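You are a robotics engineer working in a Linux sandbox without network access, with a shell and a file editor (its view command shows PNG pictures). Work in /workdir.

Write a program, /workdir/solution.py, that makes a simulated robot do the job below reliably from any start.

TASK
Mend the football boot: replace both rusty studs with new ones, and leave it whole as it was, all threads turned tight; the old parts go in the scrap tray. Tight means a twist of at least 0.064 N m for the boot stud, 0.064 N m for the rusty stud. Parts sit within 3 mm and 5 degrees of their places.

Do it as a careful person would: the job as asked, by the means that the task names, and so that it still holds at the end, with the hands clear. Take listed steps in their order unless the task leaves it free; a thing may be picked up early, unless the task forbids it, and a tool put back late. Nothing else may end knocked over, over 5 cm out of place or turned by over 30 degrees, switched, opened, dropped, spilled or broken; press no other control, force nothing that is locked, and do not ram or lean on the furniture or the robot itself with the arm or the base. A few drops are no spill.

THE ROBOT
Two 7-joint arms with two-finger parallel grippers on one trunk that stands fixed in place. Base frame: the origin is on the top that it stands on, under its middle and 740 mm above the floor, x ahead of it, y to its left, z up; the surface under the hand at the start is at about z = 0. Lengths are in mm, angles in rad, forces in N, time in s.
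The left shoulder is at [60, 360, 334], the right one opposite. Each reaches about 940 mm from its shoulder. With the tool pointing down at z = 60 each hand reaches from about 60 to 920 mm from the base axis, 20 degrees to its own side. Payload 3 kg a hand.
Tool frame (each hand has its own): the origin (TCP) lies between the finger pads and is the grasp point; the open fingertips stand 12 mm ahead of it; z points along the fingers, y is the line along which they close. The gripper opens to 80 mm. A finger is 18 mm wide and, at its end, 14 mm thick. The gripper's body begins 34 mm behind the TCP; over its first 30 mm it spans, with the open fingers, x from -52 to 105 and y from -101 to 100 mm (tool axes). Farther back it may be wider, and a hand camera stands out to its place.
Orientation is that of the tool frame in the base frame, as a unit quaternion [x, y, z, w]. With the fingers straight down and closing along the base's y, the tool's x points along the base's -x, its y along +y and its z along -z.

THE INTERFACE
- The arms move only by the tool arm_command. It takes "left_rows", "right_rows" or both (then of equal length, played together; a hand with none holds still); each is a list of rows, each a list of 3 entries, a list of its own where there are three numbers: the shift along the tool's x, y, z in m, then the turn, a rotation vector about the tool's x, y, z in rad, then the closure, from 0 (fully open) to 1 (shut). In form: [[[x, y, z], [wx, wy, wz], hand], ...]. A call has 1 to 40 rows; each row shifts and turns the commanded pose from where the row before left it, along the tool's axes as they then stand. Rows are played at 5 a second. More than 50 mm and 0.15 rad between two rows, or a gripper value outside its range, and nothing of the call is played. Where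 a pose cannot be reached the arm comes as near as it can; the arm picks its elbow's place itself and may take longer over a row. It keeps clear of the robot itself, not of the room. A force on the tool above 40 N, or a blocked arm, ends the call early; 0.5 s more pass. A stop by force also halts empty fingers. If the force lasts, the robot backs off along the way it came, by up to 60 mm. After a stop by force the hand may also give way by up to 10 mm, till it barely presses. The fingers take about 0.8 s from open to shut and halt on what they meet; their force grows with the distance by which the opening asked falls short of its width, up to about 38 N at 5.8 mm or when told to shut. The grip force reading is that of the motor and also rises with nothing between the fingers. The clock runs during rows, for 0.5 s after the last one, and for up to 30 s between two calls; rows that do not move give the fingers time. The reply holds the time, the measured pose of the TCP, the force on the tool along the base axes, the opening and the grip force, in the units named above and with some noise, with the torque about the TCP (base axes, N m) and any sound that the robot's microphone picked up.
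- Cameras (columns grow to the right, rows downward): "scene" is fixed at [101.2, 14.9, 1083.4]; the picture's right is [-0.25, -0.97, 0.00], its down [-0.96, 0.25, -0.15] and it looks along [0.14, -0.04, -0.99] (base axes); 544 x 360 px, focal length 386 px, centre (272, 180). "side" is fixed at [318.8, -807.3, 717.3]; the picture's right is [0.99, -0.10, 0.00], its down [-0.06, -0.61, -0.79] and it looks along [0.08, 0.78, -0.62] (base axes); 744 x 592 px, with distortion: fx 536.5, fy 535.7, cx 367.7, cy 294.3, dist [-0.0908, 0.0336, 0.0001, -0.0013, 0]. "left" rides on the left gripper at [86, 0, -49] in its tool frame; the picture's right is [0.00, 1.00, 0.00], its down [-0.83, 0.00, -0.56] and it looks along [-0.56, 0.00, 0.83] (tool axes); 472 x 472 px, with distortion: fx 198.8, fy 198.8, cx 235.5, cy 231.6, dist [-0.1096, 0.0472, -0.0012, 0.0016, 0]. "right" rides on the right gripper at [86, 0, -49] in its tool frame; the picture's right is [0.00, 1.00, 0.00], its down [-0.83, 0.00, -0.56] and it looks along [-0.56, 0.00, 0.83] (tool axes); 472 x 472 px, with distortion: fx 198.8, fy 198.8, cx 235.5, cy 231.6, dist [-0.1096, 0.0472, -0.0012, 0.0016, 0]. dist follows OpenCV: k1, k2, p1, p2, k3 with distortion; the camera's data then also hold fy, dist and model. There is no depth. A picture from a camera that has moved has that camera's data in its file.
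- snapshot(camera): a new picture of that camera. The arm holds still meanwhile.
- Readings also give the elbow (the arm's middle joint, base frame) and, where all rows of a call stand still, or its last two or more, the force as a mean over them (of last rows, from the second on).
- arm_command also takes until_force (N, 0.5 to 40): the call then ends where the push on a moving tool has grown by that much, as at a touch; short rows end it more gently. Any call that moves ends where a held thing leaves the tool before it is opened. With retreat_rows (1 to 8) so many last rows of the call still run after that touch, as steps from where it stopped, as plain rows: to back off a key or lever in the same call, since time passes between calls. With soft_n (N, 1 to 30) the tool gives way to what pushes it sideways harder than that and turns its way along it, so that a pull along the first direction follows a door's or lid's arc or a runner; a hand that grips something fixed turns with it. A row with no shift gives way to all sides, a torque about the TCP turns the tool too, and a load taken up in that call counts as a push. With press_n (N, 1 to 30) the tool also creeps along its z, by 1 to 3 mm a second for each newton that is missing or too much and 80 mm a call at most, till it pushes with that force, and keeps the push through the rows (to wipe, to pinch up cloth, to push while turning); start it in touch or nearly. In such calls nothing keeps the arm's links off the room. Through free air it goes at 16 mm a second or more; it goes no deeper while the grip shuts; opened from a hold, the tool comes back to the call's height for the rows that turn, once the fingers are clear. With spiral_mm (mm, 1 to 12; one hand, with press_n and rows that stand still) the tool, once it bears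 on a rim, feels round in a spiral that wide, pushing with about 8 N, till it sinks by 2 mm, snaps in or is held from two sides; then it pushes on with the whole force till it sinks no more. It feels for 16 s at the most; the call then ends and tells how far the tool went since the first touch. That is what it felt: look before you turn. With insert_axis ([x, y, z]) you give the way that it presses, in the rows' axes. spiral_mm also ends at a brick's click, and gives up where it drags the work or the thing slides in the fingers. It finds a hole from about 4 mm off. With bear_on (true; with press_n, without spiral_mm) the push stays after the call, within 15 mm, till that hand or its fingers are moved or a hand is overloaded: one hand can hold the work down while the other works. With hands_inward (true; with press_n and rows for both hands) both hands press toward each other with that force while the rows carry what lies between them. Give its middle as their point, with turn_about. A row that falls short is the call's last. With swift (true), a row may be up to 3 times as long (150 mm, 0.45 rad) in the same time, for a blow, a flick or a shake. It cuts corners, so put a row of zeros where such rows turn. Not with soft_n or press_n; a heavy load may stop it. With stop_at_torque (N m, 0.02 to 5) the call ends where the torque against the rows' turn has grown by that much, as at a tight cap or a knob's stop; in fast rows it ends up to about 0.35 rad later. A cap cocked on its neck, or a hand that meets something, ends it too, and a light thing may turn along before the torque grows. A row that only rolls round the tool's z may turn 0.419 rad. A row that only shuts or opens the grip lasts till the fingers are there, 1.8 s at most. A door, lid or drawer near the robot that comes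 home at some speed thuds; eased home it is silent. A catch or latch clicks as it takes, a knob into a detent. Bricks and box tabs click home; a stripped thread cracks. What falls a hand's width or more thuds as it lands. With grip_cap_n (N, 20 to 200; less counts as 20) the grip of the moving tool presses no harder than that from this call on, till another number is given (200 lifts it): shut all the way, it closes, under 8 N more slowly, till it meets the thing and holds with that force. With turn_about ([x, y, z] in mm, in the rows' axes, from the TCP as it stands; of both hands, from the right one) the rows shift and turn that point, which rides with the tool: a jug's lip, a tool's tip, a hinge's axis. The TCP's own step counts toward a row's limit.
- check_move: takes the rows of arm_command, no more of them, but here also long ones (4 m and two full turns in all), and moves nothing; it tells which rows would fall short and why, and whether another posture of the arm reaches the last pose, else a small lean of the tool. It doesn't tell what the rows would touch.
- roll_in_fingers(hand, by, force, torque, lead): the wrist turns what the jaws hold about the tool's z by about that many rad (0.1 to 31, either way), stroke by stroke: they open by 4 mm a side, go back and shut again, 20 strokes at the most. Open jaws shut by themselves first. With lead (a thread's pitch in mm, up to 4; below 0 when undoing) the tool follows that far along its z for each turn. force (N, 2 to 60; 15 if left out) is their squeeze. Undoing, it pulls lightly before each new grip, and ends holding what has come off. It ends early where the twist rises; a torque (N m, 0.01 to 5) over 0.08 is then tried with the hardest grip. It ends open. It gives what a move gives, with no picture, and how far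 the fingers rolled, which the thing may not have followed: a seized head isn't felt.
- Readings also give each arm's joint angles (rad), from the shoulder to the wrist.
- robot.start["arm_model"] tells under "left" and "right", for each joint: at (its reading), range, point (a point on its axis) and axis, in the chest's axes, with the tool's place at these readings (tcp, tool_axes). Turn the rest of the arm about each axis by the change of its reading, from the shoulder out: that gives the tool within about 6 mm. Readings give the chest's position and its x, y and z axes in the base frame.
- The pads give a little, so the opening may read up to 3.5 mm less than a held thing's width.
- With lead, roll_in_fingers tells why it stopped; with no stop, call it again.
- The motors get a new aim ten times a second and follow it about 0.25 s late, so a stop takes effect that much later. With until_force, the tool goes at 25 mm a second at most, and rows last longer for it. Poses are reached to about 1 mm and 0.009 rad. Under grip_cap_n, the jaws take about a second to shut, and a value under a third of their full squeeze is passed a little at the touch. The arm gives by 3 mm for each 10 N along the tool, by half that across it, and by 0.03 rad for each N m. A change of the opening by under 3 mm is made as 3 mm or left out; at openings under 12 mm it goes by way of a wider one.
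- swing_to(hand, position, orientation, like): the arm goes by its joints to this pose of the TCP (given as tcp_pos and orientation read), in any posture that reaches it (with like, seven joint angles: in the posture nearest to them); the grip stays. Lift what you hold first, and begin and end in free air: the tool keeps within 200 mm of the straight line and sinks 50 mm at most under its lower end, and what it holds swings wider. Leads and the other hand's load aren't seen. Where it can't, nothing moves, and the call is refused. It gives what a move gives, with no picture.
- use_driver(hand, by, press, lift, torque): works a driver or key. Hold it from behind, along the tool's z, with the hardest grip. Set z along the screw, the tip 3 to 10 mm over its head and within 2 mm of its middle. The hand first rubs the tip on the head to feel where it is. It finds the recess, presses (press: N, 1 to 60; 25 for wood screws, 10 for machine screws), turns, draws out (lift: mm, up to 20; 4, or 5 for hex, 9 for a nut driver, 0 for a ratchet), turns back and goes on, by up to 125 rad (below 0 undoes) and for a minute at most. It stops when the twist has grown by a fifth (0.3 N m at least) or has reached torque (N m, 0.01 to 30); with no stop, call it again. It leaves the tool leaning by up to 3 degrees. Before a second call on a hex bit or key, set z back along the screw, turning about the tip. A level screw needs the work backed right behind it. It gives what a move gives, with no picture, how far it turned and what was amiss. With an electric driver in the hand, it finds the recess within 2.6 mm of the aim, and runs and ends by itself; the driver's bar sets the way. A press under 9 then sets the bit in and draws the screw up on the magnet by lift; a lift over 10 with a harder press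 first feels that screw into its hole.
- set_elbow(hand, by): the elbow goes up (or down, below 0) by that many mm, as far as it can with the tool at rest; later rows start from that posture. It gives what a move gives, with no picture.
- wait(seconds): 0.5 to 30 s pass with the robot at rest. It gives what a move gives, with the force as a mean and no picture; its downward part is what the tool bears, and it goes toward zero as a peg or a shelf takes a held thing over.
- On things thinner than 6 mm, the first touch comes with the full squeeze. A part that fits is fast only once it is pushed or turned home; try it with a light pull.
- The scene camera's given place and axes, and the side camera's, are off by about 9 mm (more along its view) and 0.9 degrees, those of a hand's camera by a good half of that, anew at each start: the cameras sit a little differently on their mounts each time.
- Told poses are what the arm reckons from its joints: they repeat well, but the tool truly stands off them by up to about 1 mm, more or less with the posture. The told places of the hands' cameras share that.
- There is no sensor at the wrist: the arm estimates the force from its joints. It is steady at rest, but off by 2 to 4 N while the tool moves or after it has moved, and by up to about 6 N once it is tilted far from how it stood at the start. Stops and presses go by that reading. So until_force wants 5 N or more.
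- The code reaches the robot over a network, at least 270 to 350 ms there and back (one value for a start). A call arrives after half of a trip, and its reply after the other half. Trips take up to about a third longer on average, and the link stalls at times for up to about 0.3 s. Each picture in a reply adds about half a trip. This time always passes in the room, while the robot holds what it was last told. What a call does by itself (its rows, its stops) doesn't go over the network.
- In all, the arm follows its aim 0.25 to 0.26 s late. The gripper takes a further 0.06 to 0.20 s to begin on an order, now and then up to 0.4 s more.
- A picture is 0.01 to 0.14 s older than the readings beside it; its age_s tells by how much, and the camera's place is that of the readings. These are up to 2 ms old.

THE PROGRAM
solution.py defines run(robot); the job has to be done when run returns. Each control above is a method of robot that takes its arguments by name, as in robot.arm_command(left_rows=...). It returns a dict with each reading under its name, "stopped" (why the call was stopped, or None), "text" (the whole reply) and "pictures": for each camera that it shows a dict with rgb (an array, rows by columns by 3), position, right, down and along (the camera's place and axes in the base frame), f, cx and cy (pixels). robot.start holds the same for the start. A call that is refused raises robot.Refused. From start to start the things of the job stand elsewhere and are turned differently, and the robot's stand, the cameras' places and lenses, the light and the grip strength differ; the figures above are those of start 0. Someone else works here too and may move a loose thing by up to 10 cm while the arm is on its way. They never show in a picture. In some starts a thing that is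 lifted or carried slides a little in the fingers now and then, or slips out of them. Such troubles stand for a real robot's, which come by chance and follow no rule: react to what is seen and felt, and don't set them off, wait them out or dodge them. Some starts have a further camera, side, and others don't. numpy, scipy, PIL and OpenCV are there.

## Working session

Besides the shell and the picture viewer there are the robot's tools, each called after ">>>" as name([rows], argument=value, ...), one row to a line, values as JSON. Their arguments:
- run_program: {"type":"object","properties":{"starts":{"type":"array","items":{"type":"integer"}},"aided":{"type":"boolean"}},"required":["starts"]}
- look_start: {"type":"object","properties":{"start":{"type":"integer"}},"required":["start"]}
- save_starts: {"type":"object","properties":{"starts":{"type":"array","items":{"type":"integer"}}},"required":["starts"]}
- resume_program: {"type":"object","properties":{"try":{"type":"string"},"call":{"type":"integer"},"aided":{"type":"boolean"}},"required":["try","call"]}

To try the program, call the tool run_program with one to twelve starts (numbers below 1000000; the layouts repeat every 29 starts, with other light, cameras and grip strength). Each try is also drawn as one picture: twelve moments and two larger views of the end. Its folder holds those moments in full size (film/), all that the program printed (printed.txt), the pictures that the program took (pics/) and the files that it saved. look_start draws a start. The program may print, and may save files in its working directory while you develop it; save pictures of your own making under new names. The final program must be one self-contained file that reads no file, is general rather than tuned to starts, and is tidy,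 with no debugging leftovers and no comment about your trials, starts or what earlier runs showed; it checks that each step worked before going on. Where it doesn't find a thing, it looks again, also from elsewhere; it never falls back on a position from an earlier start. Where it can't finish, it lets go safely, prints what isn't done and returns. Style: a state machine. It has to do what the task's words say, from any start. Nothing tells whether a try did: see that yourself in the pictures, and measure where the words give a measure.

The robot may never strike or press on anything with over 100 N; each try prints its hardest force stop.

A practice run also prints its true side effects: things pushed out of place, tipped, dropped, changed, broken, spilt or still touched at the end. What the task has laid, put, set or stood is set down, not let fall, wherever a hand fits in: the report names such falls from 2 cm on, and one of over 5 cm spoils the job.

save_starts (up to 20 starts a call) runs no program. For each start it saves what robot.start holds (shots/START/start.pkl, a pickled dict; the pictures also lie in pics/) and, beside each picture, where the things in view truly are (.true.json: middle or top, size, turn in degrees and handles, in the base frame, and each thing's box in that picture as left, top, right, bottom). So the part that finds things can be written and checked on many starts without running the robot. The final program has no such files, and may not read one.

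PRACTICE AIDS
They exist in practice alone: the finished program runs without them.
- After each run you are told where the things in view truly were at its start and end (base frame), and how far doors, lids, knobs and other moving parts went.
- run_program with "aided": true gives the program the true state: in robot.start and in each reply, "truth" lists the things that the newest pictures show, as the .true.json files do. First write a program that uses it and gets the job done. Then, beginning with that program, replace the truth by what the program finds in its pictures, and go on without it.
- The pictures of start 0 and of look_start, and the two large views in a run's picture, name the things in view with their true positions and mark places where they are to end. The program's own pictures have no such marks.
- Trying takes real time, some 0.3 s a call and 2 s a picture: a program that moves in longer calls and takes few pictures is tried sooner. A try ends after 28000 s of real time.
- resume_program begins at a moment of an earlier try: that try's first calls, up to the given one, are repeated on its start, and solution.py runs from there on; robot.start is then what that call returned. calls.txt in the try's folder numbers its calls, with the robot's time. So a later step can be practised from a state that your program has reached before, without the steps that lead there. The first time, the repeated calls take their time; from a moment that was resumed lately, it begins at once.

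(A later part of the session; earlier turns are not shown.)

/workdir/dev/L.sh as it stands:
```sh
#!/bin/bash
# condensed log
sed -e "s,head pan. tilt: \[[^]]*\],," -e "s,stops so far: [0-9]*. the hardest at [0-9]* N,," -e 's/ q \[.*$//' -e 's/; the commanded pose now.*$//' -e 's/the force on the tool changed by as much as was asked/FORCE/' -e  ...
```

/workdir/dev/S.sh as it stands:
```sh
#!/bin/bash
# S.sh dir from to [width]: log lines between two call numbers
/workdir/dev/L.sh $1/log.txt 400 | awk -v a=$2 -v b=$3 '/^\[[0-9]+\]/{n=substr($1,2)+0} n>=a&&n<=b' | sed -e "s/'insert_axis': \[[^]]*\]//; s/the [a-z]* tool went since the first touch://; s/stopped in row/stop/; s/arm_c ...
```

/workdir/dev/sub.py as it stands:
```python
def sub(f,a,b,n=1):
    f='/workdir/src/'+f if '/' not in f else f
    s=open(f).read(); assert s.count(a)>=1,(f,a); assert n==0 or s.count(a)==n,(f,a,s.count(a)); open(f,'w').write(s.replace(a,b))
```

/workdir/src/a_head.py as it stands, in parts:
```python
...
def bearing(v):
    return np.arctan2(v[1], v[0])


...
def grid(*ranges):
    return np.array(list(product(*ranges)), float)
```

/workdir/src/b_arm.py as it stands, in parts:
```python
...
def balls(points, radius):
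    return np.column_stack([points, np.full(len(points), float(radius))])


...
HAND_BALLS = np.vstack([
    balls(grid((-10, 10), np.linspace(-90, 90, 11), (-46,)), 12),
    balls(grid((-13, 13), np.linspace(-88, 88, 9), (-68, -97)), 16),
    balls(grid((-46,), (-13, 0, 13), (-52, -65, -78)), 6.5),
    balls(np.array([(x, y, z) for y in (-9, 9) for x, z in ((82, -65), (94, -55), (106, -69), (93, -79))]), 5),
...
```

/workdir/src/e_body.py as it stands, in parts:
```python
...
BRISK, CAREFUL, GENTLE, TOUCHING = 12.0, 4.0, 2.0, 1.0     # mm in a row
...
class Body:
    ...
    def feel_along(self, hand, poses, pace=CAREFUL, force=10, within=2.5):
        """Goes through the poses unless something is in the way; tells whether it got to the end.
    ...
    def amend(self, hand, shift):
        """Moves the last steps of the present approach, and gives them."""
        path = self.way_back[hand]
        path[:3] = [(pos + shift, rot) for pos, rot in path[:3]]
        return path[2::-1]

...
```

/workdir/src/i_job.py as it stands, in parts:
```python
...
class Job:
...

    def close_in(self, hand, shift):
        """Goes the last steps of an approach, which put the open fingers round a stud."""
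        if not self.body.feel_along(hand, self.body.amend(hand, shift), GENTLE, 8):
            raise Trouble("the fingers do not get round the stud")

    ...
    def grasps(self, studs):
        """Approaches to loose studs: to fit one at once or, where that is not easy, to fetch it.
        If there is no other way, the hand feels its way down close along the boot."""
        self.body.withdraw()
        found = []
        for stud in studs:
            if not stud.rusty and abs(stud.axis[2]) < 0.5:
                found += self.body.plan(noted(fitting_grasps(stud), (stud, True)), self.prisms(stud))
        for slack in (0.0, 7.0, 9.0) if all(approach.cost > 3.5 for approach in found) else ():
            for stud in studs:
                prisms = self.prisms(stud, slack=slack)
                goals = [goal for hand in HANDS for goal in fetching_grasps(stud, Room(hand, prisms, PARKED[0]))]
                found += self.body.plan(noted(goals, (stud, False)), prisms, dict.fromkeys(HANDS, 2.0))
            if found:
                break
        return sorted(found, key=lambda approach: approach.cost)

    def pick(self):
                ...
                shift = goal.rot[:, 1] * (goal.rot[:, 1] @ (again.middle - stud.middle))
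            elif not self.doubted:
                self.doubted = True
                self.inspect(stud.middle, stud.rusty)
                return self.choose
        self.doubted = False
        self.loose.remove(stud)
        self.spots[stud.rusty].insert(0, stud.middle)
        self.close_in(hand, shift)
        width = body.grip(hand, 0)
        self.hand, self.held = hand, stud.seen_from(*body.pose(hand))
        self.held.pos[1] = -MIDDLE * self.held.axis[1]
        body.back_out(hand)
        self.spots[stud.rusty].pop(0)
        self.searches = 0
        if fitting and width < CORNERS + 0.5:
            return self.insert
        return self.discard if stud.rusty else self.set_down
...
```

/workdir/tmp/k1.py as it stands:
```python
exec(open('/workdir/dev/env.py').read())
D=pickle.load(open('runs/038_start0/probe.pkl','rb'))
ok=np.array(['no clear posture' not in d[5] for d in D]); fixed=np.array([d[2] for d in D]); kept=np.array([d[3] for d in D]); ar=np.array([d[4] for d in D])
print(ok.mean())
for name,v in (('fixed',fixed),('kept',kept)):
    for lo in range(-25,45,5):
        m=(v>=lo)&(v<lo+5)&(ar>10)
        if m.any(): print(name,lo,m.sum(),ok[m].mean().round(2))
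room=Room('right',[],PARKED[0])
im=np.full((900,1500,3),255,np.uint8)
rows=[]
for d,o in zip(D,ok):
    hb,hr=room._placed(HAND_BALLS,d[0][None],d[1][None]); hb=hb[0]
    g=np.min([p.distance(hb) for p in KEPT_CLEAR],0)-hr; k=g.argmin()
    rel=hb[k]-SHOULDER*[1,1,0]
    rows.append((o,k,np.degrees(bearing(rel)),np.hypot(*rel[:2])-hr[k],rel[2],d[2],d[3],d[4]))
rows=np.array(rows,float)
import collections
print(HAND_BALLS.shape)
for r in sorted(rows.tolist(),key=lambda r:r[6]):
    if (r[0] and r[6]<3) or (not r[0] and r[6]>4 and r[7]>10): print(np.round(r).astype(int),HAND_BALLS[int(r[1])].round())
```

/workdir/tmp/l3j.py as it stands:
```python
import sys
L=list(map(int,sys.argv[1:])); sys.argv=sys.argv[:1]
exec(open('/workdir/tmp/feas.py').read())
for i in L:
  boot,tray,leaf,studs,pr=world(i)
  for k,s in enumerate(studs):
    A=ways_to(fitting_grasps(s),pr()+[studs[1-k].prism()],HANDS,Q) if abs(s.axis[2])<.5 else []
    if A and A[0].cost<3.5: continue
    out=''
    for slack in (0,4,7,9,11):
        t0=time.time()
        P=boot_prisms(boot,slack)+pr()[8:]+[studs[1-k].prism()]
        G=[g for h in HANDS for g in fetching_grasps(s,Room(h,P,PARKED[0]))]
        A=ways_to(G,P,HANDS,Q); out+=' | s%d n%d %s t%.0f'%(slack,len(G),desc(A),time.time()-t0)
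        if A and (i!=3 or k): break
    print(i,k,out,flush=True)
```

```bash
cd /workdir && grep -n "seat missing\|seat good" runs/041_start3/log.txt runs/041_start63/log.txt | cut -c1-200; dev/S.sh runs/041_start3 222 330 190
```

```text
runs/041_start3/log.txt:48:  seat missing [ 275.8 -174.   143.2] turned -39.3 boot [ 247.3 -100.1    0. ] 88.1
runs/041_start3/log.txt:88:  seat missing [226.6   8.3 143.2] turned -38.9 boot [ 245.9 -100.     0. ] 89.6
runs/041_start3/log.txt:197:  seat missing [ 275.8 -174.   143.2] turned -2.5 boot [ 245.9 -100.     0. ] 89.6
runs/041_start3/log.txt:234:  seat good [226.7   8.2 143.2] turned 37.6 boot [ 245.9 -100.     0. ] 89.6
runs/041_start63/log.txt:48:  seat missing [276.  -73.8 143.2] turned -39.1 boot [245.    0.4   0. ] 90.7
runs/041_start63/log.txt:86:  seat missing [225.8 108.  143.2] turned -39.8 boot [245.7  -0.1   0. ] 90.0
runs/041_start63/log.txt:197:  seat missing [276.  -73.8 143.2] turned -3.0 boot [245.7  -0.1   0. ] 90.0
runs/041_start63/log.txt:231:  seat good [225.8 108.1 143.2] turned 37.3 boot [245.7  -0.1   0. ] 90.0
runs/041_start63/log.txt:315:  seat good [276.  -73.8 143.2] turned 38.0 boot [245.7  -0.1   0. ] 89.9
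[222] snap right
[223] t1039 swing r   -> [528.1, -360.4, 638.5] w 80.2 F [-0.6, 1.4, -1.7] dq 0.00
[224] t1040 l 1  -> [527.7, 360.4, 638.8] w 79.4 F [0.6, 0.3, 0.1] 
[225] t1042 swing l   -> [383.5, 260.2, 330.8] w 79.4 F [-2.0, 1.3, 0.9] dq 0.03
  near l #0/3 c0.2 [384. 260. 331.] y180 t34 o80 n1
[226] snap left
[227] t1045 swing l   -> [213.9, 99.8, 331.6] w 79.4 F [-0.3, 0.3, 2.2] dq 0.03
  near l #0/3 c0.1 [214. 100. 331.] y180 t34 o80 n1
[228] snap left
[229] t1048 swing l   -> [494.1, 60.4, 331.0] w 79.4 F [-0.5, 1.4, 2.3] dq 0.01
  near l #0/3 c0.2 [494.  60. 331.] y180 t34 o80 n1
[230] snap left
  scrap [array([299., 160.,   0.]), array([268., 207.,   0.])] spots {True: [[355.0, -314.0, 24.0]], False: [[185.0, -234.0, 8.0], [294.0, -324.0, 24.0], [293.0, -163.0, 8.0], [300.0, 21.0, 
## choose call 230 t1048
## pick call 230 t1048
[231] t1052 l 1  -> [494.0, 60.0, 331.1] w 29.6 F [-0.5, 1.0, 2.7] 
[232] t1055 swing l   -> [270.5, -290.7, 166.8] w 29.6 F [-1.4, 1.5, 2.1] dq 0.02
[234] t1064 l 35 u10 -> [266.7, -281.5, 63.8] w 29.6 F [-1.9, 0.8, 1.8] 
[235] t1065 l 1 u10 -> [265.8, -279.9, 62.1] w 29.6 F [-1.4, 0.3, 2.0] 
  near l #0/3 c1.7 [ 266. -281.   62.] y150 t25 o30 n10
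[236] snap left
  fit 0.79 [ 186. -232.    8.] ax [ 0.9 -0.4  0. ]  err [-0.3 -0.1  0. ] tool [ 0.2 -0.2  0.1] ang 1
[237] t1074 l 36 u15 -> [270.0, -290.7, 166.6] w 29.6 F [-1.1, 1.4, 0.6] 
[238] t1088 swing r   -> [550.9, -402.4, 596.2] w 80.2 F [-0.8, 3.0, -0.3] dq 0.04
[239] t1089 l 1  -> [270.1, -290.6, 166.2] w 80.2 F [-1.5, 1.0, 0.8] 
[240] t1093 swing l   -> [255.5, -363.7, 238.6] w 80.2 F [0.0, 2.0, -0.8] dq 0.04
[241] t1095 swing l   -> [175.0, -243.3, 151.2] w 80.2 F [-1.1, 0.9, 0.3] dq 0.01
[243] t1102 l 36 u10 -> [189.9, -259.5, 64.7] w 80.2 F [0.3, -1.9, 0.3]  stop 30: FORCE
[244] t1104 l 9 u10 -> [189.6, -259.6, 64.5] w 80.2 F [-0.9, 1.2, -0.3]  stop 3: FORCE
[245] t1110 l 28 u15 -> [175.5, -243.3, 151.8] w 80.2 F [0.1, 1.9, 0.2] 
[246] t1111 swing r   -> [550.9, -402.5, 596.3] w 80.2 F [-0.8, 3.1, -0.3] dq 0.05
[247] t1112 l 1  -> [175.5, -243.3, 151.5] w 80.2 F [0.0, 1.7, 0.2] 
[248] t1114 swing l   -> [172.3, -242.3, 163.4] w 80.2 F [-1.6, 1.4, -0.5] dq 0.07
[250] t1122 l 40 u10 -> [188.7, -256.9, 67.2] w 80.2 F [0.8, -0.4, 0.2]  stop 34: FORCE
[251] t1124 l 10 u10 -> [188.7, -257.5, 67.0] w 80.2 F [-0.5, 0.9, 0.6]  stop 4: FORCE
[252] t1131 l 31 u15 -> [172.6, -241.8, 162.6] w 80.2 F [-1.2, 1.6, 0.8] 
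[253] t1132 swing r   -> [550.9, -402.5, 596.3] w 80.2 F [-0.9, 3.0, -0.2] dq 0.05
[254] t1133 l 1  -> [172.6, -241.9, 162.7] w 80.2 F [-1.1, 1.6, 1.1] 
[255] t1134 swing l   -> [172.6, -241.9, 162.8] w 80.2 F [-1.3, 1.7, 0.9] dq 0.10
[257] t1143 l 39 u10 -> [189.3, -257.8, 38.4] w 80.2 F [-0.9, 0.6, 0.3] 
[258] t1144 l 1 u10 -> [188.6, -257.4, 38.0] w 80.2 F [2.6, 0.0, 1.8] 
  near l #2/3 c12.3 [ 188. -257.   14.] y10 t2 o79 n14
[259] snap left
  fit 0.80 [ 184. -232.    8.] ax [-1.   0.2  0. ]  err [-2.1  0.4  0. ] tool [-2.  -0.8 -0.1] ang 11
[260] t1149 l 14 u8 -> [185.5, -257.2, 17.0] w 80.2 F [-2.2, 0.5, 0.3]  stop 14: FORCE
[261] t1150 l 2 u8 -> [185.6, -256.6, 15.8] w 80.2 F [-5.7, -1.6, 3.3] 
TROUBLE the fingers do not get round the stud
## recover call 261 t1150
[262] t1152 l 40 u15 -> [185.2, -255.8, 15.9] w 80.2 F [-0.8, 0.5, -0.8]  stop 4: FORCE
[263] t1154 l 40 u15 -> [187.9, -256.6, 37.7] w 80.2 F [-1.5, 0.7, 0.1]   stop 8: the force on the tool passed its limit at 40 N (the readings are from after the stop); the commanded pose is
[264] t1156 l 39 u15 -> [187.6, -256.3, 37.3] w 80.2 F [-0.2, -0.3, -1.4]   stop 3: FORCE
[266] t1158 l 40 u15 -> [190.0, -257.4, 38.6] w 80.2 F [-0.8, 1.1, 1.2]   stop 4: FORCE
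[267] t1159 l 39 u15 -> [191.5, -256.7, 43.9] w 80.2 F [-1.2, 0.7, 1.0]   stop 4: FORCE
[268] t1161 l 38 u15 -> [191.2, -256.7, 45.2] w 80.2 F [0.0, -0.8, -1.0]   stop 4: FORCE
[270] t1163 l 39 u15 -> [192.0, -256.2, 44.4] w 80.2 F [-0.6, 0.5, 0.7]   stop 4: FORCE
[271] t1164 l 38 u15 -> [191.2, -255.6, 44.0] w 80.2 F [0.5, -3.7, -3.4]   stop 3: FORCE
[273] t1166 l 39 u15 -> [191.2, -255.8, 44.0] w 80.2 F [-1.3, 0.7, -0.3]   stop 2: FORCE
[274] t1168 l 38 u15 -> [191.1, -255.7, 44.1] w 80.2 F [-1.0, 0.1, -0.7]   stop 3: FORCE
[276] t1170 l 39 u15 -> [188.8, -255.8, 44.9] w 80.2 F [-0.9, -0.5, 0.2]   stop 5: FORCE
[277] t1171 l 38 u15 -> [189.8, -255.7, 44.4] w 80.2 F [-0.5, 0.0, -0.1]   stop 3: FORCE
[279] t1174 l 39 u15 -> [186.3, -260.5, 56.7] w 80.2 F [-0.2, -1.8, -0.1]   stop 7: FORCE
[280] t1176 l 34 u15 -> [186.4, -260.8, 56.8] w 80.2 F [1.2, -2.4, -0.9]   stop 3: FORCE
[282] t1178 l 35 u15 -> [186.3, -260.0, 57.2] w 80.2 F [-0.9, 1.0, -0.6]   stop 4: FORCE
[283] t1186 l 34 u15 -> [173.2, -245.3, 162.6] w 80.2 F [0.0, 2.1, -1.9]  
## choose call 283 t1186
## pick call 283 t1186
[284] t1189 swing r   -> [527.8, -360.2, 638.3] w 80.2 F [0.0, 1.5, -2.2] dq 0.01 
[285] t1191 l 1  -> [173.3, -245.3, 162.5] w 30.0 F [0.2, 2.1, -1.9]  
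[286] t1193 swing l   -> [369.4, -277.8, 411.4] w 30.0 F [-0.5, 1.6, -2.1] dq 0.03 
[287] t1197 swing l   -> [271.2, -289.3, 167.2] w 30.0 F [-1.7, 0.2, 2.0] dq 0.01 
[289] t1205 l 36 u10 -> [267.7, -279.4, 62.9] w 30.0 F [-0.1, 1.0, 2.5]  
  near l #0/3 c2.0 [ 267. -279.   62.] y150 t25 o30 n10
[290] snap left
  fit 0.79 [ 186. -232.    8.] ax [ 0.9 -0.4  0. ]  err [-0.5 -0.3  0. ] tool [ 0.2 -0.5  0.1] ang 0
[291] t1214 l 35 u15 -> [271.1, -288.6, 166.5] w 30.0 F [0.4, 1.1, 0.2]  
[292] t1228 swing r   -> [551.2, -402.7, 596.3] w 80.2 F [0.5, 1.7, -0.4] dq 0.04 
[293] t1230 l 1  -> [271.1, -288.6, 166.4] w 78.7 F [0.4, 1.0, 0.2]  
[294] t1233 swing l   -> [261.9, -362.2, 242.7] w 78.7 F [-1.0, 1.9, -2.1] dq 0.05 
[295] t1235 swing l   -> [173.9, -241.9, 151.1] w 78.7 F [-1.4, 0.8, -0.2] dq 0.01 
[297] t1242 l 36 u10 -> [190.4, -258.0, 64.7] w 78.7 F [1.1, 0.0, -0.9]   stop 30: FORCE
[298] t1244 l 9 u10 -> [189.1, -258.3, 66.1] w 78.7 F [0.4, -3.2, 0.4]   stop 3: FORCE
[299] t1250 l 27 u15 -> [174.7, -239.9, 150.4] w 78.7 F [-1.4, 1.7, -1.4]  
[300] t1252 l 1 u15 -> [174.6, -242.3, 151.1] w 78.7 F [-0.9, 1.5, -0.3]  
[301] t1253 swing r   -> [551.1, -402.8, 596.0] w 80.2 F [0.2, 1.2, -0.9] dq 0.04 
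[302] t1254 l 1  -> [174.5, -242.3, 151.1] w 78.7 F [-1.0, 1.5, -0.6]  
[303] t1255 swing l   -> [175.5, -243.4, 151.1] w 78.7 F [-1.4, 0.9, -0.6] dq 0.08 
[305] t1262 l 36 u10 -> [190.3, -259.3, 64.1] w 78.7 F [-1.0, 1.1, -0.5]   stop 30: FORCE
[306] t1264 l 9 u10 -> [190.2, -258.4, 64.8] w 78.7 F [-0.1, -0.8, 1.2]   stop 4: FORCE
[307] t1270 l 28 u15 -> [174.7, -241.6, 151.1] w 78.7 F [-1.0, 1.1, -1.2]  
[308] t1272 l 1 u15 -> [175.4, -243.4, 151.6] w 78.7 F [-1.3, 1.4, -0.3]  
[309] t1273 swing r   -> [551.2, -402.8, 596.0] w 80.2 F [0.4, 1.3, -0.7] dq 0.04 
[310] t1274 l 1  -> [175.3, -243.4, 151.4] w 78.7 F [-1.0, 1.3, -0.2]  
[311] t1275 swing l   -> [171.9, -242.3, 163.1] w 78.7 F [-1.3, 1.3, -0.8] dq 0.07 
[313] t1284 l 40 u10 -> [187.9, -258.3, 64.0] w 78.7 F [-1.1, -0.5, 0.5]   stop 36: FORCE
[314] t1285 l 9 u10 -> [188.0, -258.6, 64.1] w 78.7 F [-1.2, 0.0, -0.8]   stop 3: FORCE
[315] t1292 l 32 u15 -> [171.6, -242.3, 162.7] w 78.7 F [-0.4, 0.6, -0.3]  
## search call 315 t1292
[316] t1295 swing l   -> [506.1, -62.1, 599.8] w 78.7 F [-1.8, 1.3, -1.1] dq 0.08 
[317] t1298 swing l   -> [527.5, 360.5, 638.1] w 78.7 F [-0.3, 1.2, 0.8] dq 0.01 
[318] t1300 swing r   -> [323.7, -440.3, 331.2] w 80.2 F [2.3, 1.6, -0.8] dq 0.01 
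  near r #0/3 c0.1 [ 324. -440.  331.] y180 t34 o80 n1
[319] snap right
[320] t1303 swing r   -> [167.8, -167.7, 311.2] w 80.2 F [2.4, 2.4, -3.1] dq 0.02 
  near r #0/3 c0.4 [ 168. -168.  311.] y-150 t34 o80 n1
[321] snap right
[322] t1306 swing r   -> [363.7, -9.8, 350.9] w 80.2 F [1.2, 2.5, -0.4] dq 0.14 
  near r #0/3 c0.3 [364. -10. 351.] y180 t34 o80 n1
[323] snap right
[324] t1309 swing r   -> [563.9, -330.3, 351.3] w 80.2 F [1.8, 2.1, -1.7] dq 0.01 
  near r #0/3 c0.2 [ 564. -330.  351.] y180 t34 o80 n1
[325] snap right
[326] t1312 swing r   -> [527.9, -359.7, 639.3] w 80.2 F [0.3, 2.8, 0.0] dq 0.01 
[327] t1313 l 1  -> [527.5, 360.3, 638.1] w 78.7 F [0.0, 1.0, 0.6]  
[328] t1316 swing l   -> [323.7, 440.2, 330.9] w 78.7 F [-1.5, 1.3, 1.6] dq 0.01 
  near l #0/3 c0.1 [324. 440. 331.] y180 t34 o80 n1
[329] snap left
[330] t1319 swing l   -> [168.1, 167.8, 311.3] w 78.7 F [-1.2, -0.5, 2.3] dq 0.01 
  near l #0/3 c0.4 [168. 168. 311.] y150 t34 o80 n1
```

```bash
cd /workdir && python3 - <<'E'
exec(open('/workdir/dev/sub.py').read())
sub('b_arm.py','''    balls(grid((-10, 10), np.linspace(-90, 90, 11), (-46,)), 12),
    balls(grid((-13, 13), np.linspace(-88, 88, 9), (-68, -97)), 16),
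''','''    balls(grid((-10, 10), np.linspace(-90, 90, 11), (-46,)), 12),
    balls([(side * (14 - abs(y) / 15), y, z) for side, y, z in grid((-1, 1), np.linspace(-88, 88, 9), (-68, -97))], 16),
''')
sub('i_job.py','(0.0, 7.0, 9.0)','(0.0, 3.0, 4.5)')
s=open('/workdir/tmp/k1.py').read()
s=s.replace("rows.append((o,k,np.degrees(bearing(rel)),np.hypot(*rel[:2])-hr[k],rel[2],d[2],d[3],d[4]))","rows.append((o,k,np.degrees(bearing(rel)),np.hypot(*rel[:2])-hr[k],rel[2],d[2],g.min(),d[4]))").replace("(r[0] and r[6]<3) or (not r[0] and r[6]>4 and r[7]>10)","(not r[0] and r[6]>5.5 and r[7]>10)")
open('/workdir/tmp/k1.py','w').write(s)
s=open('/workdir/tmp/l3j.py').read().replace('(0,4,7,9,11)','(0,2,3,4,5,6)'); open('/workdir/tmp/l3j.py','w').write(s)
E
export OMP_NUM_THREADS=1; python3 tmp/k1.py | tail -14; python3 tmp/l3j.py 3
```

```text
kept -5 53 0.13
kept 0 48 0.35
kept 5 59 0.86
kept 10 49 1.0
kept 15 19 1.0
(83, 4)
[  0  73  50 103 125  42   6  41] [106.   9. -69.   5.]
[  0  73  19 103  61  33   6  46] [106.   9. -69.   5.]
[  0  11  45 103  55  24   6  46] [ 10. -90. -46.  12.]
[  0  64   8 103  65  34   6  44] [-46.  13. -52.   6.]
[  0  80 -10 102 144  33   6  27] [   0.  -62. -138.   32.]
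[  0  80  21 104 139  29   7  31] [   0.  -62. -138.   32.]
[  0  80  15 103 143  43   7  16] [   0.  -62. -138.   32.]
[  0  58  13 104  65  33   7  39] [-46. -13. -52.   6.]
3 0  | s0 n0 NONE t5 | s2 n0 NONE t5 | s3 n0 NONE t5 | s4 n20 l c10.0 y8 t3 o80 n15 t7 | s5 n123 l c9.7 y9 t3 o80 n14 t11 | s6 n298 l c8.9 y8 t2 o77 n14 t9
3 1  | s0 n749 r c1.6 y-145 t33 o28 n10 t2
```

```bash
cd /workdir && python3 - <<'E'
exec(open('/workdir/dev/sub.py').read())
sub('i_job.py','(0.0, 3.0, 4.5)','(0.0, 4.0, 5.5)')
E
cat dev/res.sh; ls runs/041_start3/j*.pkl runs/041_start32/j*.pkl | tr '\n' ' '; grep -n "^##\|TROUBLE" runs/041_start32/log.txt | grep -v choose | sed -n 8,60p | tr '\n' ';'; dev/res.sh runs/041_start3/j230.pkl 6
```

```text
#!/bin/bash
# res.sh jobfile states : dev build that resumes from a saved job state
cd /workdir; echo "RESUME='$(base64 -w0 $1)'; STATES=${2:-90}" > tmp/resume.py
dev/b.sh src/[a-y]_*.py dev/log.py tmp/resume.py dev/drun.py
runs/041_start3/j000.pkl runs/041_start3/j016.pkl runs/041_start3/j036.pkl runs/041_start3/j047.pkl runs/041_start3/j070.pkl runs/041_start3/j080.pkl runs/041_start3/j108.pkl runs/041_start3/j117.pkl runs/041_start3/j131.pkl runs/041_start3/j143.pkl runs/041_start3/j157.pkl runs/041_start3/j167.pkl runs/041_start3/j189.pkl runs/041_start3/j213.pkl runs/041_start3/j230.pkl runs/041_start3/j261.pkl runs/041_start3/j283.pkl runs/041_start3/j315.pkl runs/041_start3/j361.pkl runs/041_start3/j389.pkl runs/041_start3/j434.pkl runs/041_start3/j450.pkl runs/041_start3/j467.pkl runs/041_start3/j496.pkl runs/041_start3/j514.pkl runs/041_start3/j543.pkl runs/041_start3/j589.pkl runs/041_start3/j623.pkl runs/041_start3/j664.pkl runs/041_start3/j694.pkl runs/041_start3/j740.pkl runs/041_start3/j771.pkl runs/041_start32/j000.pkl runs/041_start32/j016.pkl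 runs/041_start32/j036.pkl runs/041_start32/j047.pkl runs/041_start32/j070.pkl runs/041_start32/j080.pkl runs/041_start32/j113.pkl runs/041_start32/j122.pkl runs/041_start32/j139.pkl runs/041_start32/j150.pkl runs/041_start32/j162.pkl runs/041_start32/j176.pkl runs/041_start32/j186.pkl runs/041_start32/j208.pkl runs/041_start32/j261.pkl runs/041_start32/j277.pkl runs/041_start32/j299.pkl runs/041_start32/j316.pkl runs/041_start32/j374.pkl runs/041_start32/j419.pkl runs/041_start32/j479.pkl runs/041_start32/j498.pkl runs/041_start32/j520.pkl runs/041_start32/j525.pkl runs/041_start32/j584.pkl runs/041_start32/j588.pkl runs/041_start32/j624.pkl runs/041_start32/j636.pkl runs/041_start32/j656.pkl runs/041_start32/j667.pkl runs/041_start32/j679.pkl runs/041_start32/j702.pkl 154:## pick call 122 t621;176:## pick call 139 t648;190:## insert call 150 t671;205:## unscrew call 162 t698;222:## insert call 176 t745;235:## tighten call 186 t768;260:## pick call 208 t966;307:## search call 261 t1121;332:## pick call 277 t1147;356:TROUBLE the fingers do not get round the stud;357:## recover call 299 t1228;371:## pick call 316 t1257;424:## search call 374 t1443;482:## pick call 419 t1529;539:TROUBLE the fingers do not get round the stud;540:## recover call 479 t1714;556:## pick call 498 t1746;581:TROUBLE the fingers do not get round the stud;582:## recover call 520 t1816;588:## pick call 525 t1830;644:TROUBLE the fingers do not get round the stud;645:## recover call 584 t2005;651:## pick call 588 t2018;689:## set_down call 624 t2140;704:## pick call 636 t2169;729:## pick call 656 t2208;743:## insert call 667 t2233;758:## tighten call 679 t2261;784:## check call 702 t2461;1822 solution.py
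```

>>> resume_program(try="runs/041_start3", call=230, aided=true)

```text
start 3: the program ran to its end; ended at 1266 s after 89 calls; force stops 0; side effects: none; picture: runs/042_start3/film.png
truly, at the start (base frame, mm): boot stud middle [266.0, 8.0, 150.0], turned -90.0 degrees; boot stud middle [186.0, -232.0, 8.0], turned 66.0 degrees; boot stud middle [276.0, -118.0, 150.0], turned -90.0 degrees; boot stud middle [215.0, -118.0, 150.0], turned -90.0 degrees; boot stud middle [367.0, -163.0, 8.0], turned -52.0 degrees; boot stud middle [216.0, -174.0, 150.0], turned -90.0 degrees; rusty stud middle [226.0, 8.0, 150.0], turned -90.0 degrees; rusty stud middle [276.0, -174.0, 150.0], turned -90.0 degrees; scrap top [278.0, 187.0, 4.0], turned -57.0 degrees; leaflet middle [605.0, -228.0, 133.0], turned -108.0 degrees
truly, at the end (base frame, mm): boot stud middle [266.0, 8.0, 150.0], turned -90.0 degrees; boot stud middle [186.0, -232.0, 8.0], turned 66.0 degrees; boot stud middle [276.0, -118.0, 150.0], turned -90.0 degrees; boot stud middle [215.0, -118.0, 150.0], turned -90.0 degrees; boot stud middle [226.0, 8.0, 150.0], turned -91.0 degrees; boot stud middle [216.0, -174.0, 150.0], turned -90.0 degrees; rusty stud middle [267.0, 207.0, 17.0], turned -154.0 degrees; rusty stud middle [302.0, 146.0, 12.0], turned 156.0 degrees; scrap top [278.0, 188.0, 4.0], turned -57.0 degrees; leaflet middle [605.0, -228.0, 133.0], turned -108.0 degrees
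TROUBLE pick 15 the fingers do not get round the stud
TROUBLE pick 57 the fingers do not get round the stud
```

```bash
cd /workdir && dev/S.sh runs/042_start3 8 90 190 | grep -v "swing\| 1  ->"; dev/S.sh runs/041_start32 575 624 170 | grep -v "swing\| 1  ->"
```

```text
[12] t1107 l 40 u10 -> [187.3, -256.5, 36.5] w 76.0 F [-1.3, 1.8, -0.5] 
  near l #0/3 c11.2 [ 187. -256.   14.] y8 t2 o76 n14
[13] snap left
  fit 0.78 [ 183. -232.    8.] ax [-1.   0.2  0. ]  err [-2.6  0.3  0. ] tool [-2.5 -0.6 -0.1] ang 13
[14] t1113 l 15 u8 -> [186.2, -256.1, 19.8] w 76.0 F [-1.2, 1.4, 1.5] 
[15] t1114 l 4 u8 -> [186.2, -256.6, 18.8] w 76.0 F [-0.9, 0.4, 1.0]  stop 3: FORCE
TROUBLE the fingers do not get round the stud
## recover call 15 t1114
[16] t1117 l 40 u15 -> [186.7, -254.9, 36.2] w 76.0 F [-0.4, 0.8, -2.0]  stop 9: FORCE
[17] t1118 l 40 u15 -> [186.2, -255.0, 35.8] w 76.0 F [-2.1, -2.3, -3.5]  stop 4: FORCE
[19] t1121 l 40 u15 -> [186.8, -254.9, 35.9] w 76.0 F [-0.9, -0.1, -1.0]  stop 4: FORCE
[20] t1122 l 40 u15 -> [186.5, -255.2, 37.0] w 76.0 F [-0.1, -0.6, -0.8]  stop 3: FORCE
[22] t1124 l 40 u15 -> [187.0, -253.9, 35.8] w 76.0 F [-1.5, -5.1, -1.5]  stop 3: FORCE
[23] t1126 l 40 u15 -> [186.9, -253.7, 35.4] w 76.0 F [-0.1, -5.5, -2.9]  stop 3: FORCE
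[25] t1128 l 40 u15 -> [186.0, -253.5, 36.4] w 76.0 F [-0.4, 0.8, -0.6]  stop 4: FORCE
[26] t1129 l 40 u15 -> [185.6, -253.6, 36.3] w 76.0 F [-1.3, 1.4, -0.1]  stop 3: FORCE
[28] t1131 l 40 u15 -> [185.8, -255.5, 37.4] w 76.0 F [-0.2, -1.1, -1.7]  stop 5: FORCE
[29] t1133 l 40 u15 -> [185.8, -254.6, 37.0] w 76.0 F [-0.1, -1.2, -2.4]  stop 3: FORCE
[31] t1135 l 40 u15 -> [185.9, -255.8, 37.2] w 76.0 F [0.1, -0.9, -1.9]  stop 4: FORCE
[32] t1137 l 40 u15 -> [186.8, -256.7, 39.2] w 76.0 F [2.0, -1.8, -1.1]  stop 4: FORCE
[33] t1139 l 39 u15 -> [185.7, -255.8, 41.3] w 76.0 F [0.1, 1.2, -0.2]  stop 4: FORCE
[34] t1142 l 39 u15 -> [185.3, -258.4, 68.4] w 76.0 F [-1.5, 0.9, -1.0]  left hand out of reach, approached as far as the arm can: row 10 (row 10: the arm would meet the robot's body; short 
[35] t1149 l 31 u15 -> [173.3, -242.0, 158.4] w 76.0 F [-1.1, 1.3, -0.7] 
[36] t1150 l 2 u15 -> [170.6, -244.4, 163.3] w 76.0 F [-0.3, 0.9, -0.9] 
## choose call 36 t1150
## pick call 36 t1150
[45] t1169 l 36 u10 -> [267.5, -279.7, 62.9] w 30.0 F [-0.9, 0.3, 1.4] 
  near l #0/3 c2.0 [ 267. -279.   62.] y150 t25 o30 n10
[46] snap left
  fit 0.78 [ 186. -232.    8.] ax [ 0.9 -0.4  0. ]  err [-0.2 -0.   0. ] tool [ 0.2 -0.1  0.1] ang 0
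[47] t1178 l 35 u15 -> [271.1, -288.3, 166.3] w 30.0 F [-1.1, 1.5, 0.6] 
[53] t1214 l 40 u10 -> [186.4, -257.3, 39.9] w 76.4 F [0.0, 0.3, -1.9] 
[54] t1215 l 1 u10 -> [186.3, -257.3, 36.5] w 76.4 F [-0.7, 1.6, -0.8] 
  near l #0/7 c11.3 [ 187. -256.   14.] y8 t2 o77 n14
[55] snap left
  fit 0.80 [ 183. -232.    8.] ax [-1.   0.3  0. ]  err [-2.8  0.5  0. ] tool [-2.7 -0.9 -0.1] ang 8
[56] t1220 l 15 u8 -> [185.8, -256.7, 19.8] w 76.4 F [-0.8, 0.8, 0.7]  stop 14: FORCE
[57] t1222 l 4 u8 -> [186.6, -255.9, 19.0] w 76.4 F [-0.1, 1.4, 0.7]  stop 4: FORCE
TROUBLE the fingers do not get round the stud
## recover call 57 t1222
[58] t1224 l 40 u15 -> [186.2, -255.1, 34.2] w 76.4 F [-2.4, 0.8, 0.4]  stop 6: FORCE
[59] t1226 l 40 u15 -> [186.3, -255.6, 36.4] w 76.4 F [-2.4, 0.4, -2.2]  stop 5: FORCE
[60] t1227 l 40 u15 -> [186.7, -255.8, 36.7] w 76.4 F [-3.0, 0.2, -0.8]  stop 3: FORCE
[62] t1229 l 40 u15 -> [187.2, -255.6, 37.1] w 76.4 F [-1.4, -0.1, -1.2]  stop 4: FORCE
[63] t1231 l 40 u15 -> [187.0, -256.1, 38.8] w 76.4 F [-0.4, 0.5, -1.2]  stop 4: FORCE
[65] t1233 l 40 u15 -> [188.3, -253.9, 40.4] w 76.4 F [0.4, -0.1, -0.6]  stop 4: FORCE
[66] t1235 l 40 u15 -> [187.8, -253.3, 42.4] w 76.4 F [-1.5, 0.7, -0.4]  stop 4: FORCE
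[67] t1236 l 39 u15 -> [188.2, -253.5, 42.1] w 76.4 F [-1.6, -0.4, -1.1]  stop 3: FORCE
[69] t1238 l 40 u15 -> [188.3, -253.3, 42.0] w 76.4 F [-0.6, 2.2, -0.3]  stop 4: FORCE
[70] t1240 l 40 u15 -> [187.6, -253.8, 41.9] w 76.4 F [0.8, -0.7, -2.2]  stop 4: FORCE
[71] check left hand would fall short: row 4 (row 4: the arm would meet the robot's body; short by 7.0 mm and 0.052 rad; another posture of the arm reaches the last pose)
[72] check left hand would fall short: row 4 (row 4: the arm would meet the robot's body; short by 12.0 mm and 0.07 rad; another posture of the arm reaches the last pose)
[73] check left hand would fall short: row 4 (row 4: the arm would meet the robot's body; short by 6.0 mm and 0.035 rad; another posture of the arm reaches the last pose)
[75] t1244 l 40 u15 -> [190.7, -255.7, 43.6] w 76.4 F [-1.0, 0.1, -1.2]  stop 6: FORCE
[76] t1245 l 39 u15 -> [191.7, -257.6, 46.1] w 76.4 F [-3.1, -1.7, -1.5]  stop 4: FORCE
[77] t1247 l 38 u15 -> [190.7, -257.5, 47.2] w 76.4 F [-1.2, -0.5, -0.6]  stop 3: FORCE
[79] t1249 l 40 u15 -> [190.5, -256.9, 47.1] w 76.4 F [-1.1, 0.5, 0.6]  stop 3: FORCE
[80] t1250 l 39 u15 -> [189.7, -256.2, 47.5] w 76.4 F [-1.7, 1.0, 0.6]  stop 3: FORCE
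[82] t1252 l 40 u15 -> [188.7, -255.6, 47.3] w 76.4 F [-2.1, 1.1, -0.1]  stop 3: FORCE
[83] t1254 l 40 u15 -> [188.3, -255.1, 47.3] w 76.4 F [-1.9, 1.3, -0.3]  stop 3: FORCE
[84] check left hand would fall short: row 4 (row 4: the arm would meet the robot's body; short by 4.0 mm and 0.035 rad; another posture of the arm reaches the last pose)
[85] check left hand would fall short: row 4 (row 4: the arm would meet the robot's body; short by 12.0 mm and 0.07 rad; another posture of the arm reaches the last pose)
[87] t1264 l 40 u15 -> [176.9, -246.1, 159.2] w 76.4 F [-0.5, 1.4, -0.1] 
[88] t1265 l 1 u15 -> [176.8, -246.3, 161.9] w 76.4 F [-0.7, 1.4, -0.5] 
[89] t1266 l 1 u15 -> [174.5, -246.6, 163.3] w 76.4 F [-0.3, 1.4, -1.5] 
## choose call 89 t1266
[575] t1979 l 10 u10 -> [188.0, -259.4, 68.0] w 78.8 F [-0.5, -2.5, 2.7]   stop 3: FORCE
[576] t1986 l 31 u15 -> [174.0, -240.7, 162.5] w 78.8 F [0.0, 0.8, 0.0]  
[577] t1987 l 1 u15 -> [173.1, -243.7, 162.8] w 78.8 F [0.0, 0.7, 0.7]  
[581] t1998 l 39 u10 -> [186.3, -258.9, 38.6] w 78.8 F [-1.3, -0.6, 0.1]  
  near l #5/7 c11.8 [ 187. -258.   14.] y9 t2 o80 n14
[582] snap left
  fit 0.78 [ 184. -231.    8.] ax [-1.   0.2  0. ]  err [-1.8  0.8  0. ] tool [-1.7 -1.1 -0. ] ang 11
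[583] t2003 l 15 u8 -> [186.2, -257.7, 19.2] w 78.8 F [-3.3, -2.1, 0.2]   stop 15: FORCE
[584] t2005 l 3 u8 -> [185.8, -258.1, 19.3] w 78.8 F [-3.1, 0.2, 0.6]   stop 3: FORCE
TROUBLE the fingers do not get round the stud
## recover call 584 t2005
[585] t2007 l 40 u15 -> [187.0, -257.3, 31.1] w 78.8 F [-1.9, -0.6, -0.1]   stop 6: FORCE
[586] t2009 l 40 u15 -> [187.3, -257.5, 39.1] w 78.8 F [-2.9, 0.0, -0.4]   stop 5: FORCE
[587] t2017 l 39 u15 -> [174.0, -244.2, 162.4] w 78.8 F [-0.4, -1.0, 0.4]  
[588] t2018 l 1 u15 -> [172.1, -243.9, 163.2] w 78.8 F [-0.1, -0.8, 0.6]  
## choose call 588 t2018
## pick call 588 t2018
[594] t2038 l 36 u10 -> [266.0, -277.9, 62.5] w 30.2 F [-1.4, -1.4, 1.3]  
  near l #0/3 c2.0 [ 265. -279.   62.] y150 t25 o30 n10
[595] snap left
  fit 0.81 [ 185. -232.    8.] ax [ 0.9 -0.4  0. ]  err [-1.4  0.1  0. ] tool [ 1.1 -0.6  0.5] ang 0
[596] t2047 l 36 u15 -> [269.1, -289.9, 166.7] w 30.2 F [-2.0, -1.9, -0.3]  
[602] t2076 l 40 u10 -> [187.9, -258.2, 65.3] w 78.3 F [-0.5, -2.4, 1.3]   stop 34: FORCE
[603] t2078 l 9 u10 -> [187.7, -258.0, 65.1] w 78.3 F [-0.4, -0.3, 0.4]   stop 3: FORCE
[604] t2085 l 32 u15 -> [171.5, -242.2, 162.5] w 78.3 F [0.5, -0.1, -0.1]  
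[609] t2096 l 40 u10 -> [188.4, -259.5, 68.4] w 78.3 F [0.1, -0.4, -1.0]   stop 35: FORCE
[610] t2098 l 10 u10 -> [189.5, -259.8, 66.6] w 78.3 F [0.9, -4.5, 1.2]   stop 3: FORCE
[611] t2100 l 10 u10 -> [188.7, -259.1, 66.5] w 78.3 F [-0.1, -1.5, 0.1]   stop 4: FORCE
[612] t2107 l 33 u15 -> [175.0, -244.7, 159.8] w 78.3 F [-0.1, 0.7, 0.5]  
[616] t2119 l 40 u10 -> [188.0, -257.2, 37.7] w 78.3 F [-1.0, -1.0, 0.8]  
  near l #2/4 c11.8 [ 188. -258.   14.] y9 t2 o80 n14
[617] snap left
  fit 0.80 [ 183. -231.    8.] ax [-1.   0.2  0. ]  err [-2.8  0.8  0. ] tool [-2.6 -1.2 -0.1] ang 14
[618] t2123 l 15 u8 -> [186.4, -257.6, 14.4] w 78.3 F [-2.2, -2.5, 2.1]  
[620] t2128 l 40 u15 -> [187.6, -255.8, 35.5] w 16.2 F [-0.1, -0.4, 0.3]   stop 8: FORCE
[621] t2130 l 40 u15 -> [188.2, -259.0, 49.0] w 16.2 F [1.2, -1.3, -0.4]   stop 7: FORCE
[622] t2132 l 37 u15 -> [187.3, -258.5, 55.3] w 16.2 F [-1.5, -0.7, -0.3]   stop 5: FORCE
[623] t2140 l 35 u15 -> [172.9, -243.3, 162.9] w 16.2 F [-1.1, 0.2, -1.2]  
[624] snap left
  held mid [2.2 0.  6.5] [0.84 0.55 0.04] true [ 7.1 -0.3  5.9] [0.86 0.22 0.46] w 16.2
## set_down call 624 t2140
```

```bash
cd /workdir && python3 - <<'E'
exec(open('/workdir/dev/sub.py').read())
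sub('i_job.py','''    def close_in(self, hand, shift):
        """Goes the last steps of an approach, which put the open fingers round a stud."""
        if not self.body.feel_along(hand, self.body.amend(hand, shift), GENTLE, 8):
''','''    def close_in(self, hand, shift, within=2.5):
        """Goes the last steps of an approach, which put the open fingers round a stud."""
        if not self.body.feel_along(hand, self.body.amend(hand, shift), GENTLE, 8, within):
''')
sub('i_job.py','''        self.close_in(hand, shift)
        width''','''        self.close_in(hand, shift, 2.5 if fitting else 6.5)
        width''')
E
dev/res.sh runs/041_start3/j230.pkl 6
```

```text
1822 solution.py
```

>>> resume_program(try="runs/041_start3", call=230, aided=true)

```text
start 3: the program ran to its end; ended at 1224 s after 66 calls; force stops 0; side effects: fb stud1 is still touched; picture: runs/043_start3/film.png
truly, at the start (base frame, mm): boot stud middle [266.0, 8.0, 150.0], turned -90.0 degrees; boot stud middle [186.0, -232.0, 8.0], turned 66.0 degrees; boot stud middle [276.0, -118.0, 150.0], turned -90.0 degrees; boot stud middle [215.0, -118.0, 150.0], turned -90.0 degrees; boot stud middle [367.0, -163.0, 8.0], turned -52.0 degrees; boot stud middle [216.0, -174.0, 150.0], turned -90.0 degrees; rusty stud middle [226.0, 8.0, 150.0], turned -90.0 degrees; rusty stud middle [276.0, -174.0, 150.0], turned -90.0 degrees; scrap top [278.0, 187.0, 4.0], turned -57.0 degrees; leaflet middle [605.0, -228.0, 133.0], turned -108.0 degrees
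truly, at the end (base frame, mm): boot stud middle [266.0, 8.0, 150.0], turned -90.0 degrees; boot stud middle [481.0, 199.0, 68.0], turned 75.0 degrees; boot stud middle [276.0, -118.0, 150.0], turned -90.0 degrees; boot stud middle [215.0, -118.0, 150.0], turned -90.0 degrees; boot stud middle [226.0, 8.0, 150.0], turned -91.0 degrees; boot stud middle [216.0, -174.0, 150.0], turned -90.0 degrees; rusty stud middle [267.0, 207.0, 17.0], turned -154.0 degrees; rusty stud middle [302.0, 146.0, 12.0], turned 156.0 degrees; scrap top [278.0, 188.0, 4.0], turned -57.0 degrees; scrap tray middle [278.0, 188.0, 14.0], turned -57.0 degrees; leaflet middle [605.0, -228.0, 133.0], turned -108.0 degrees
```

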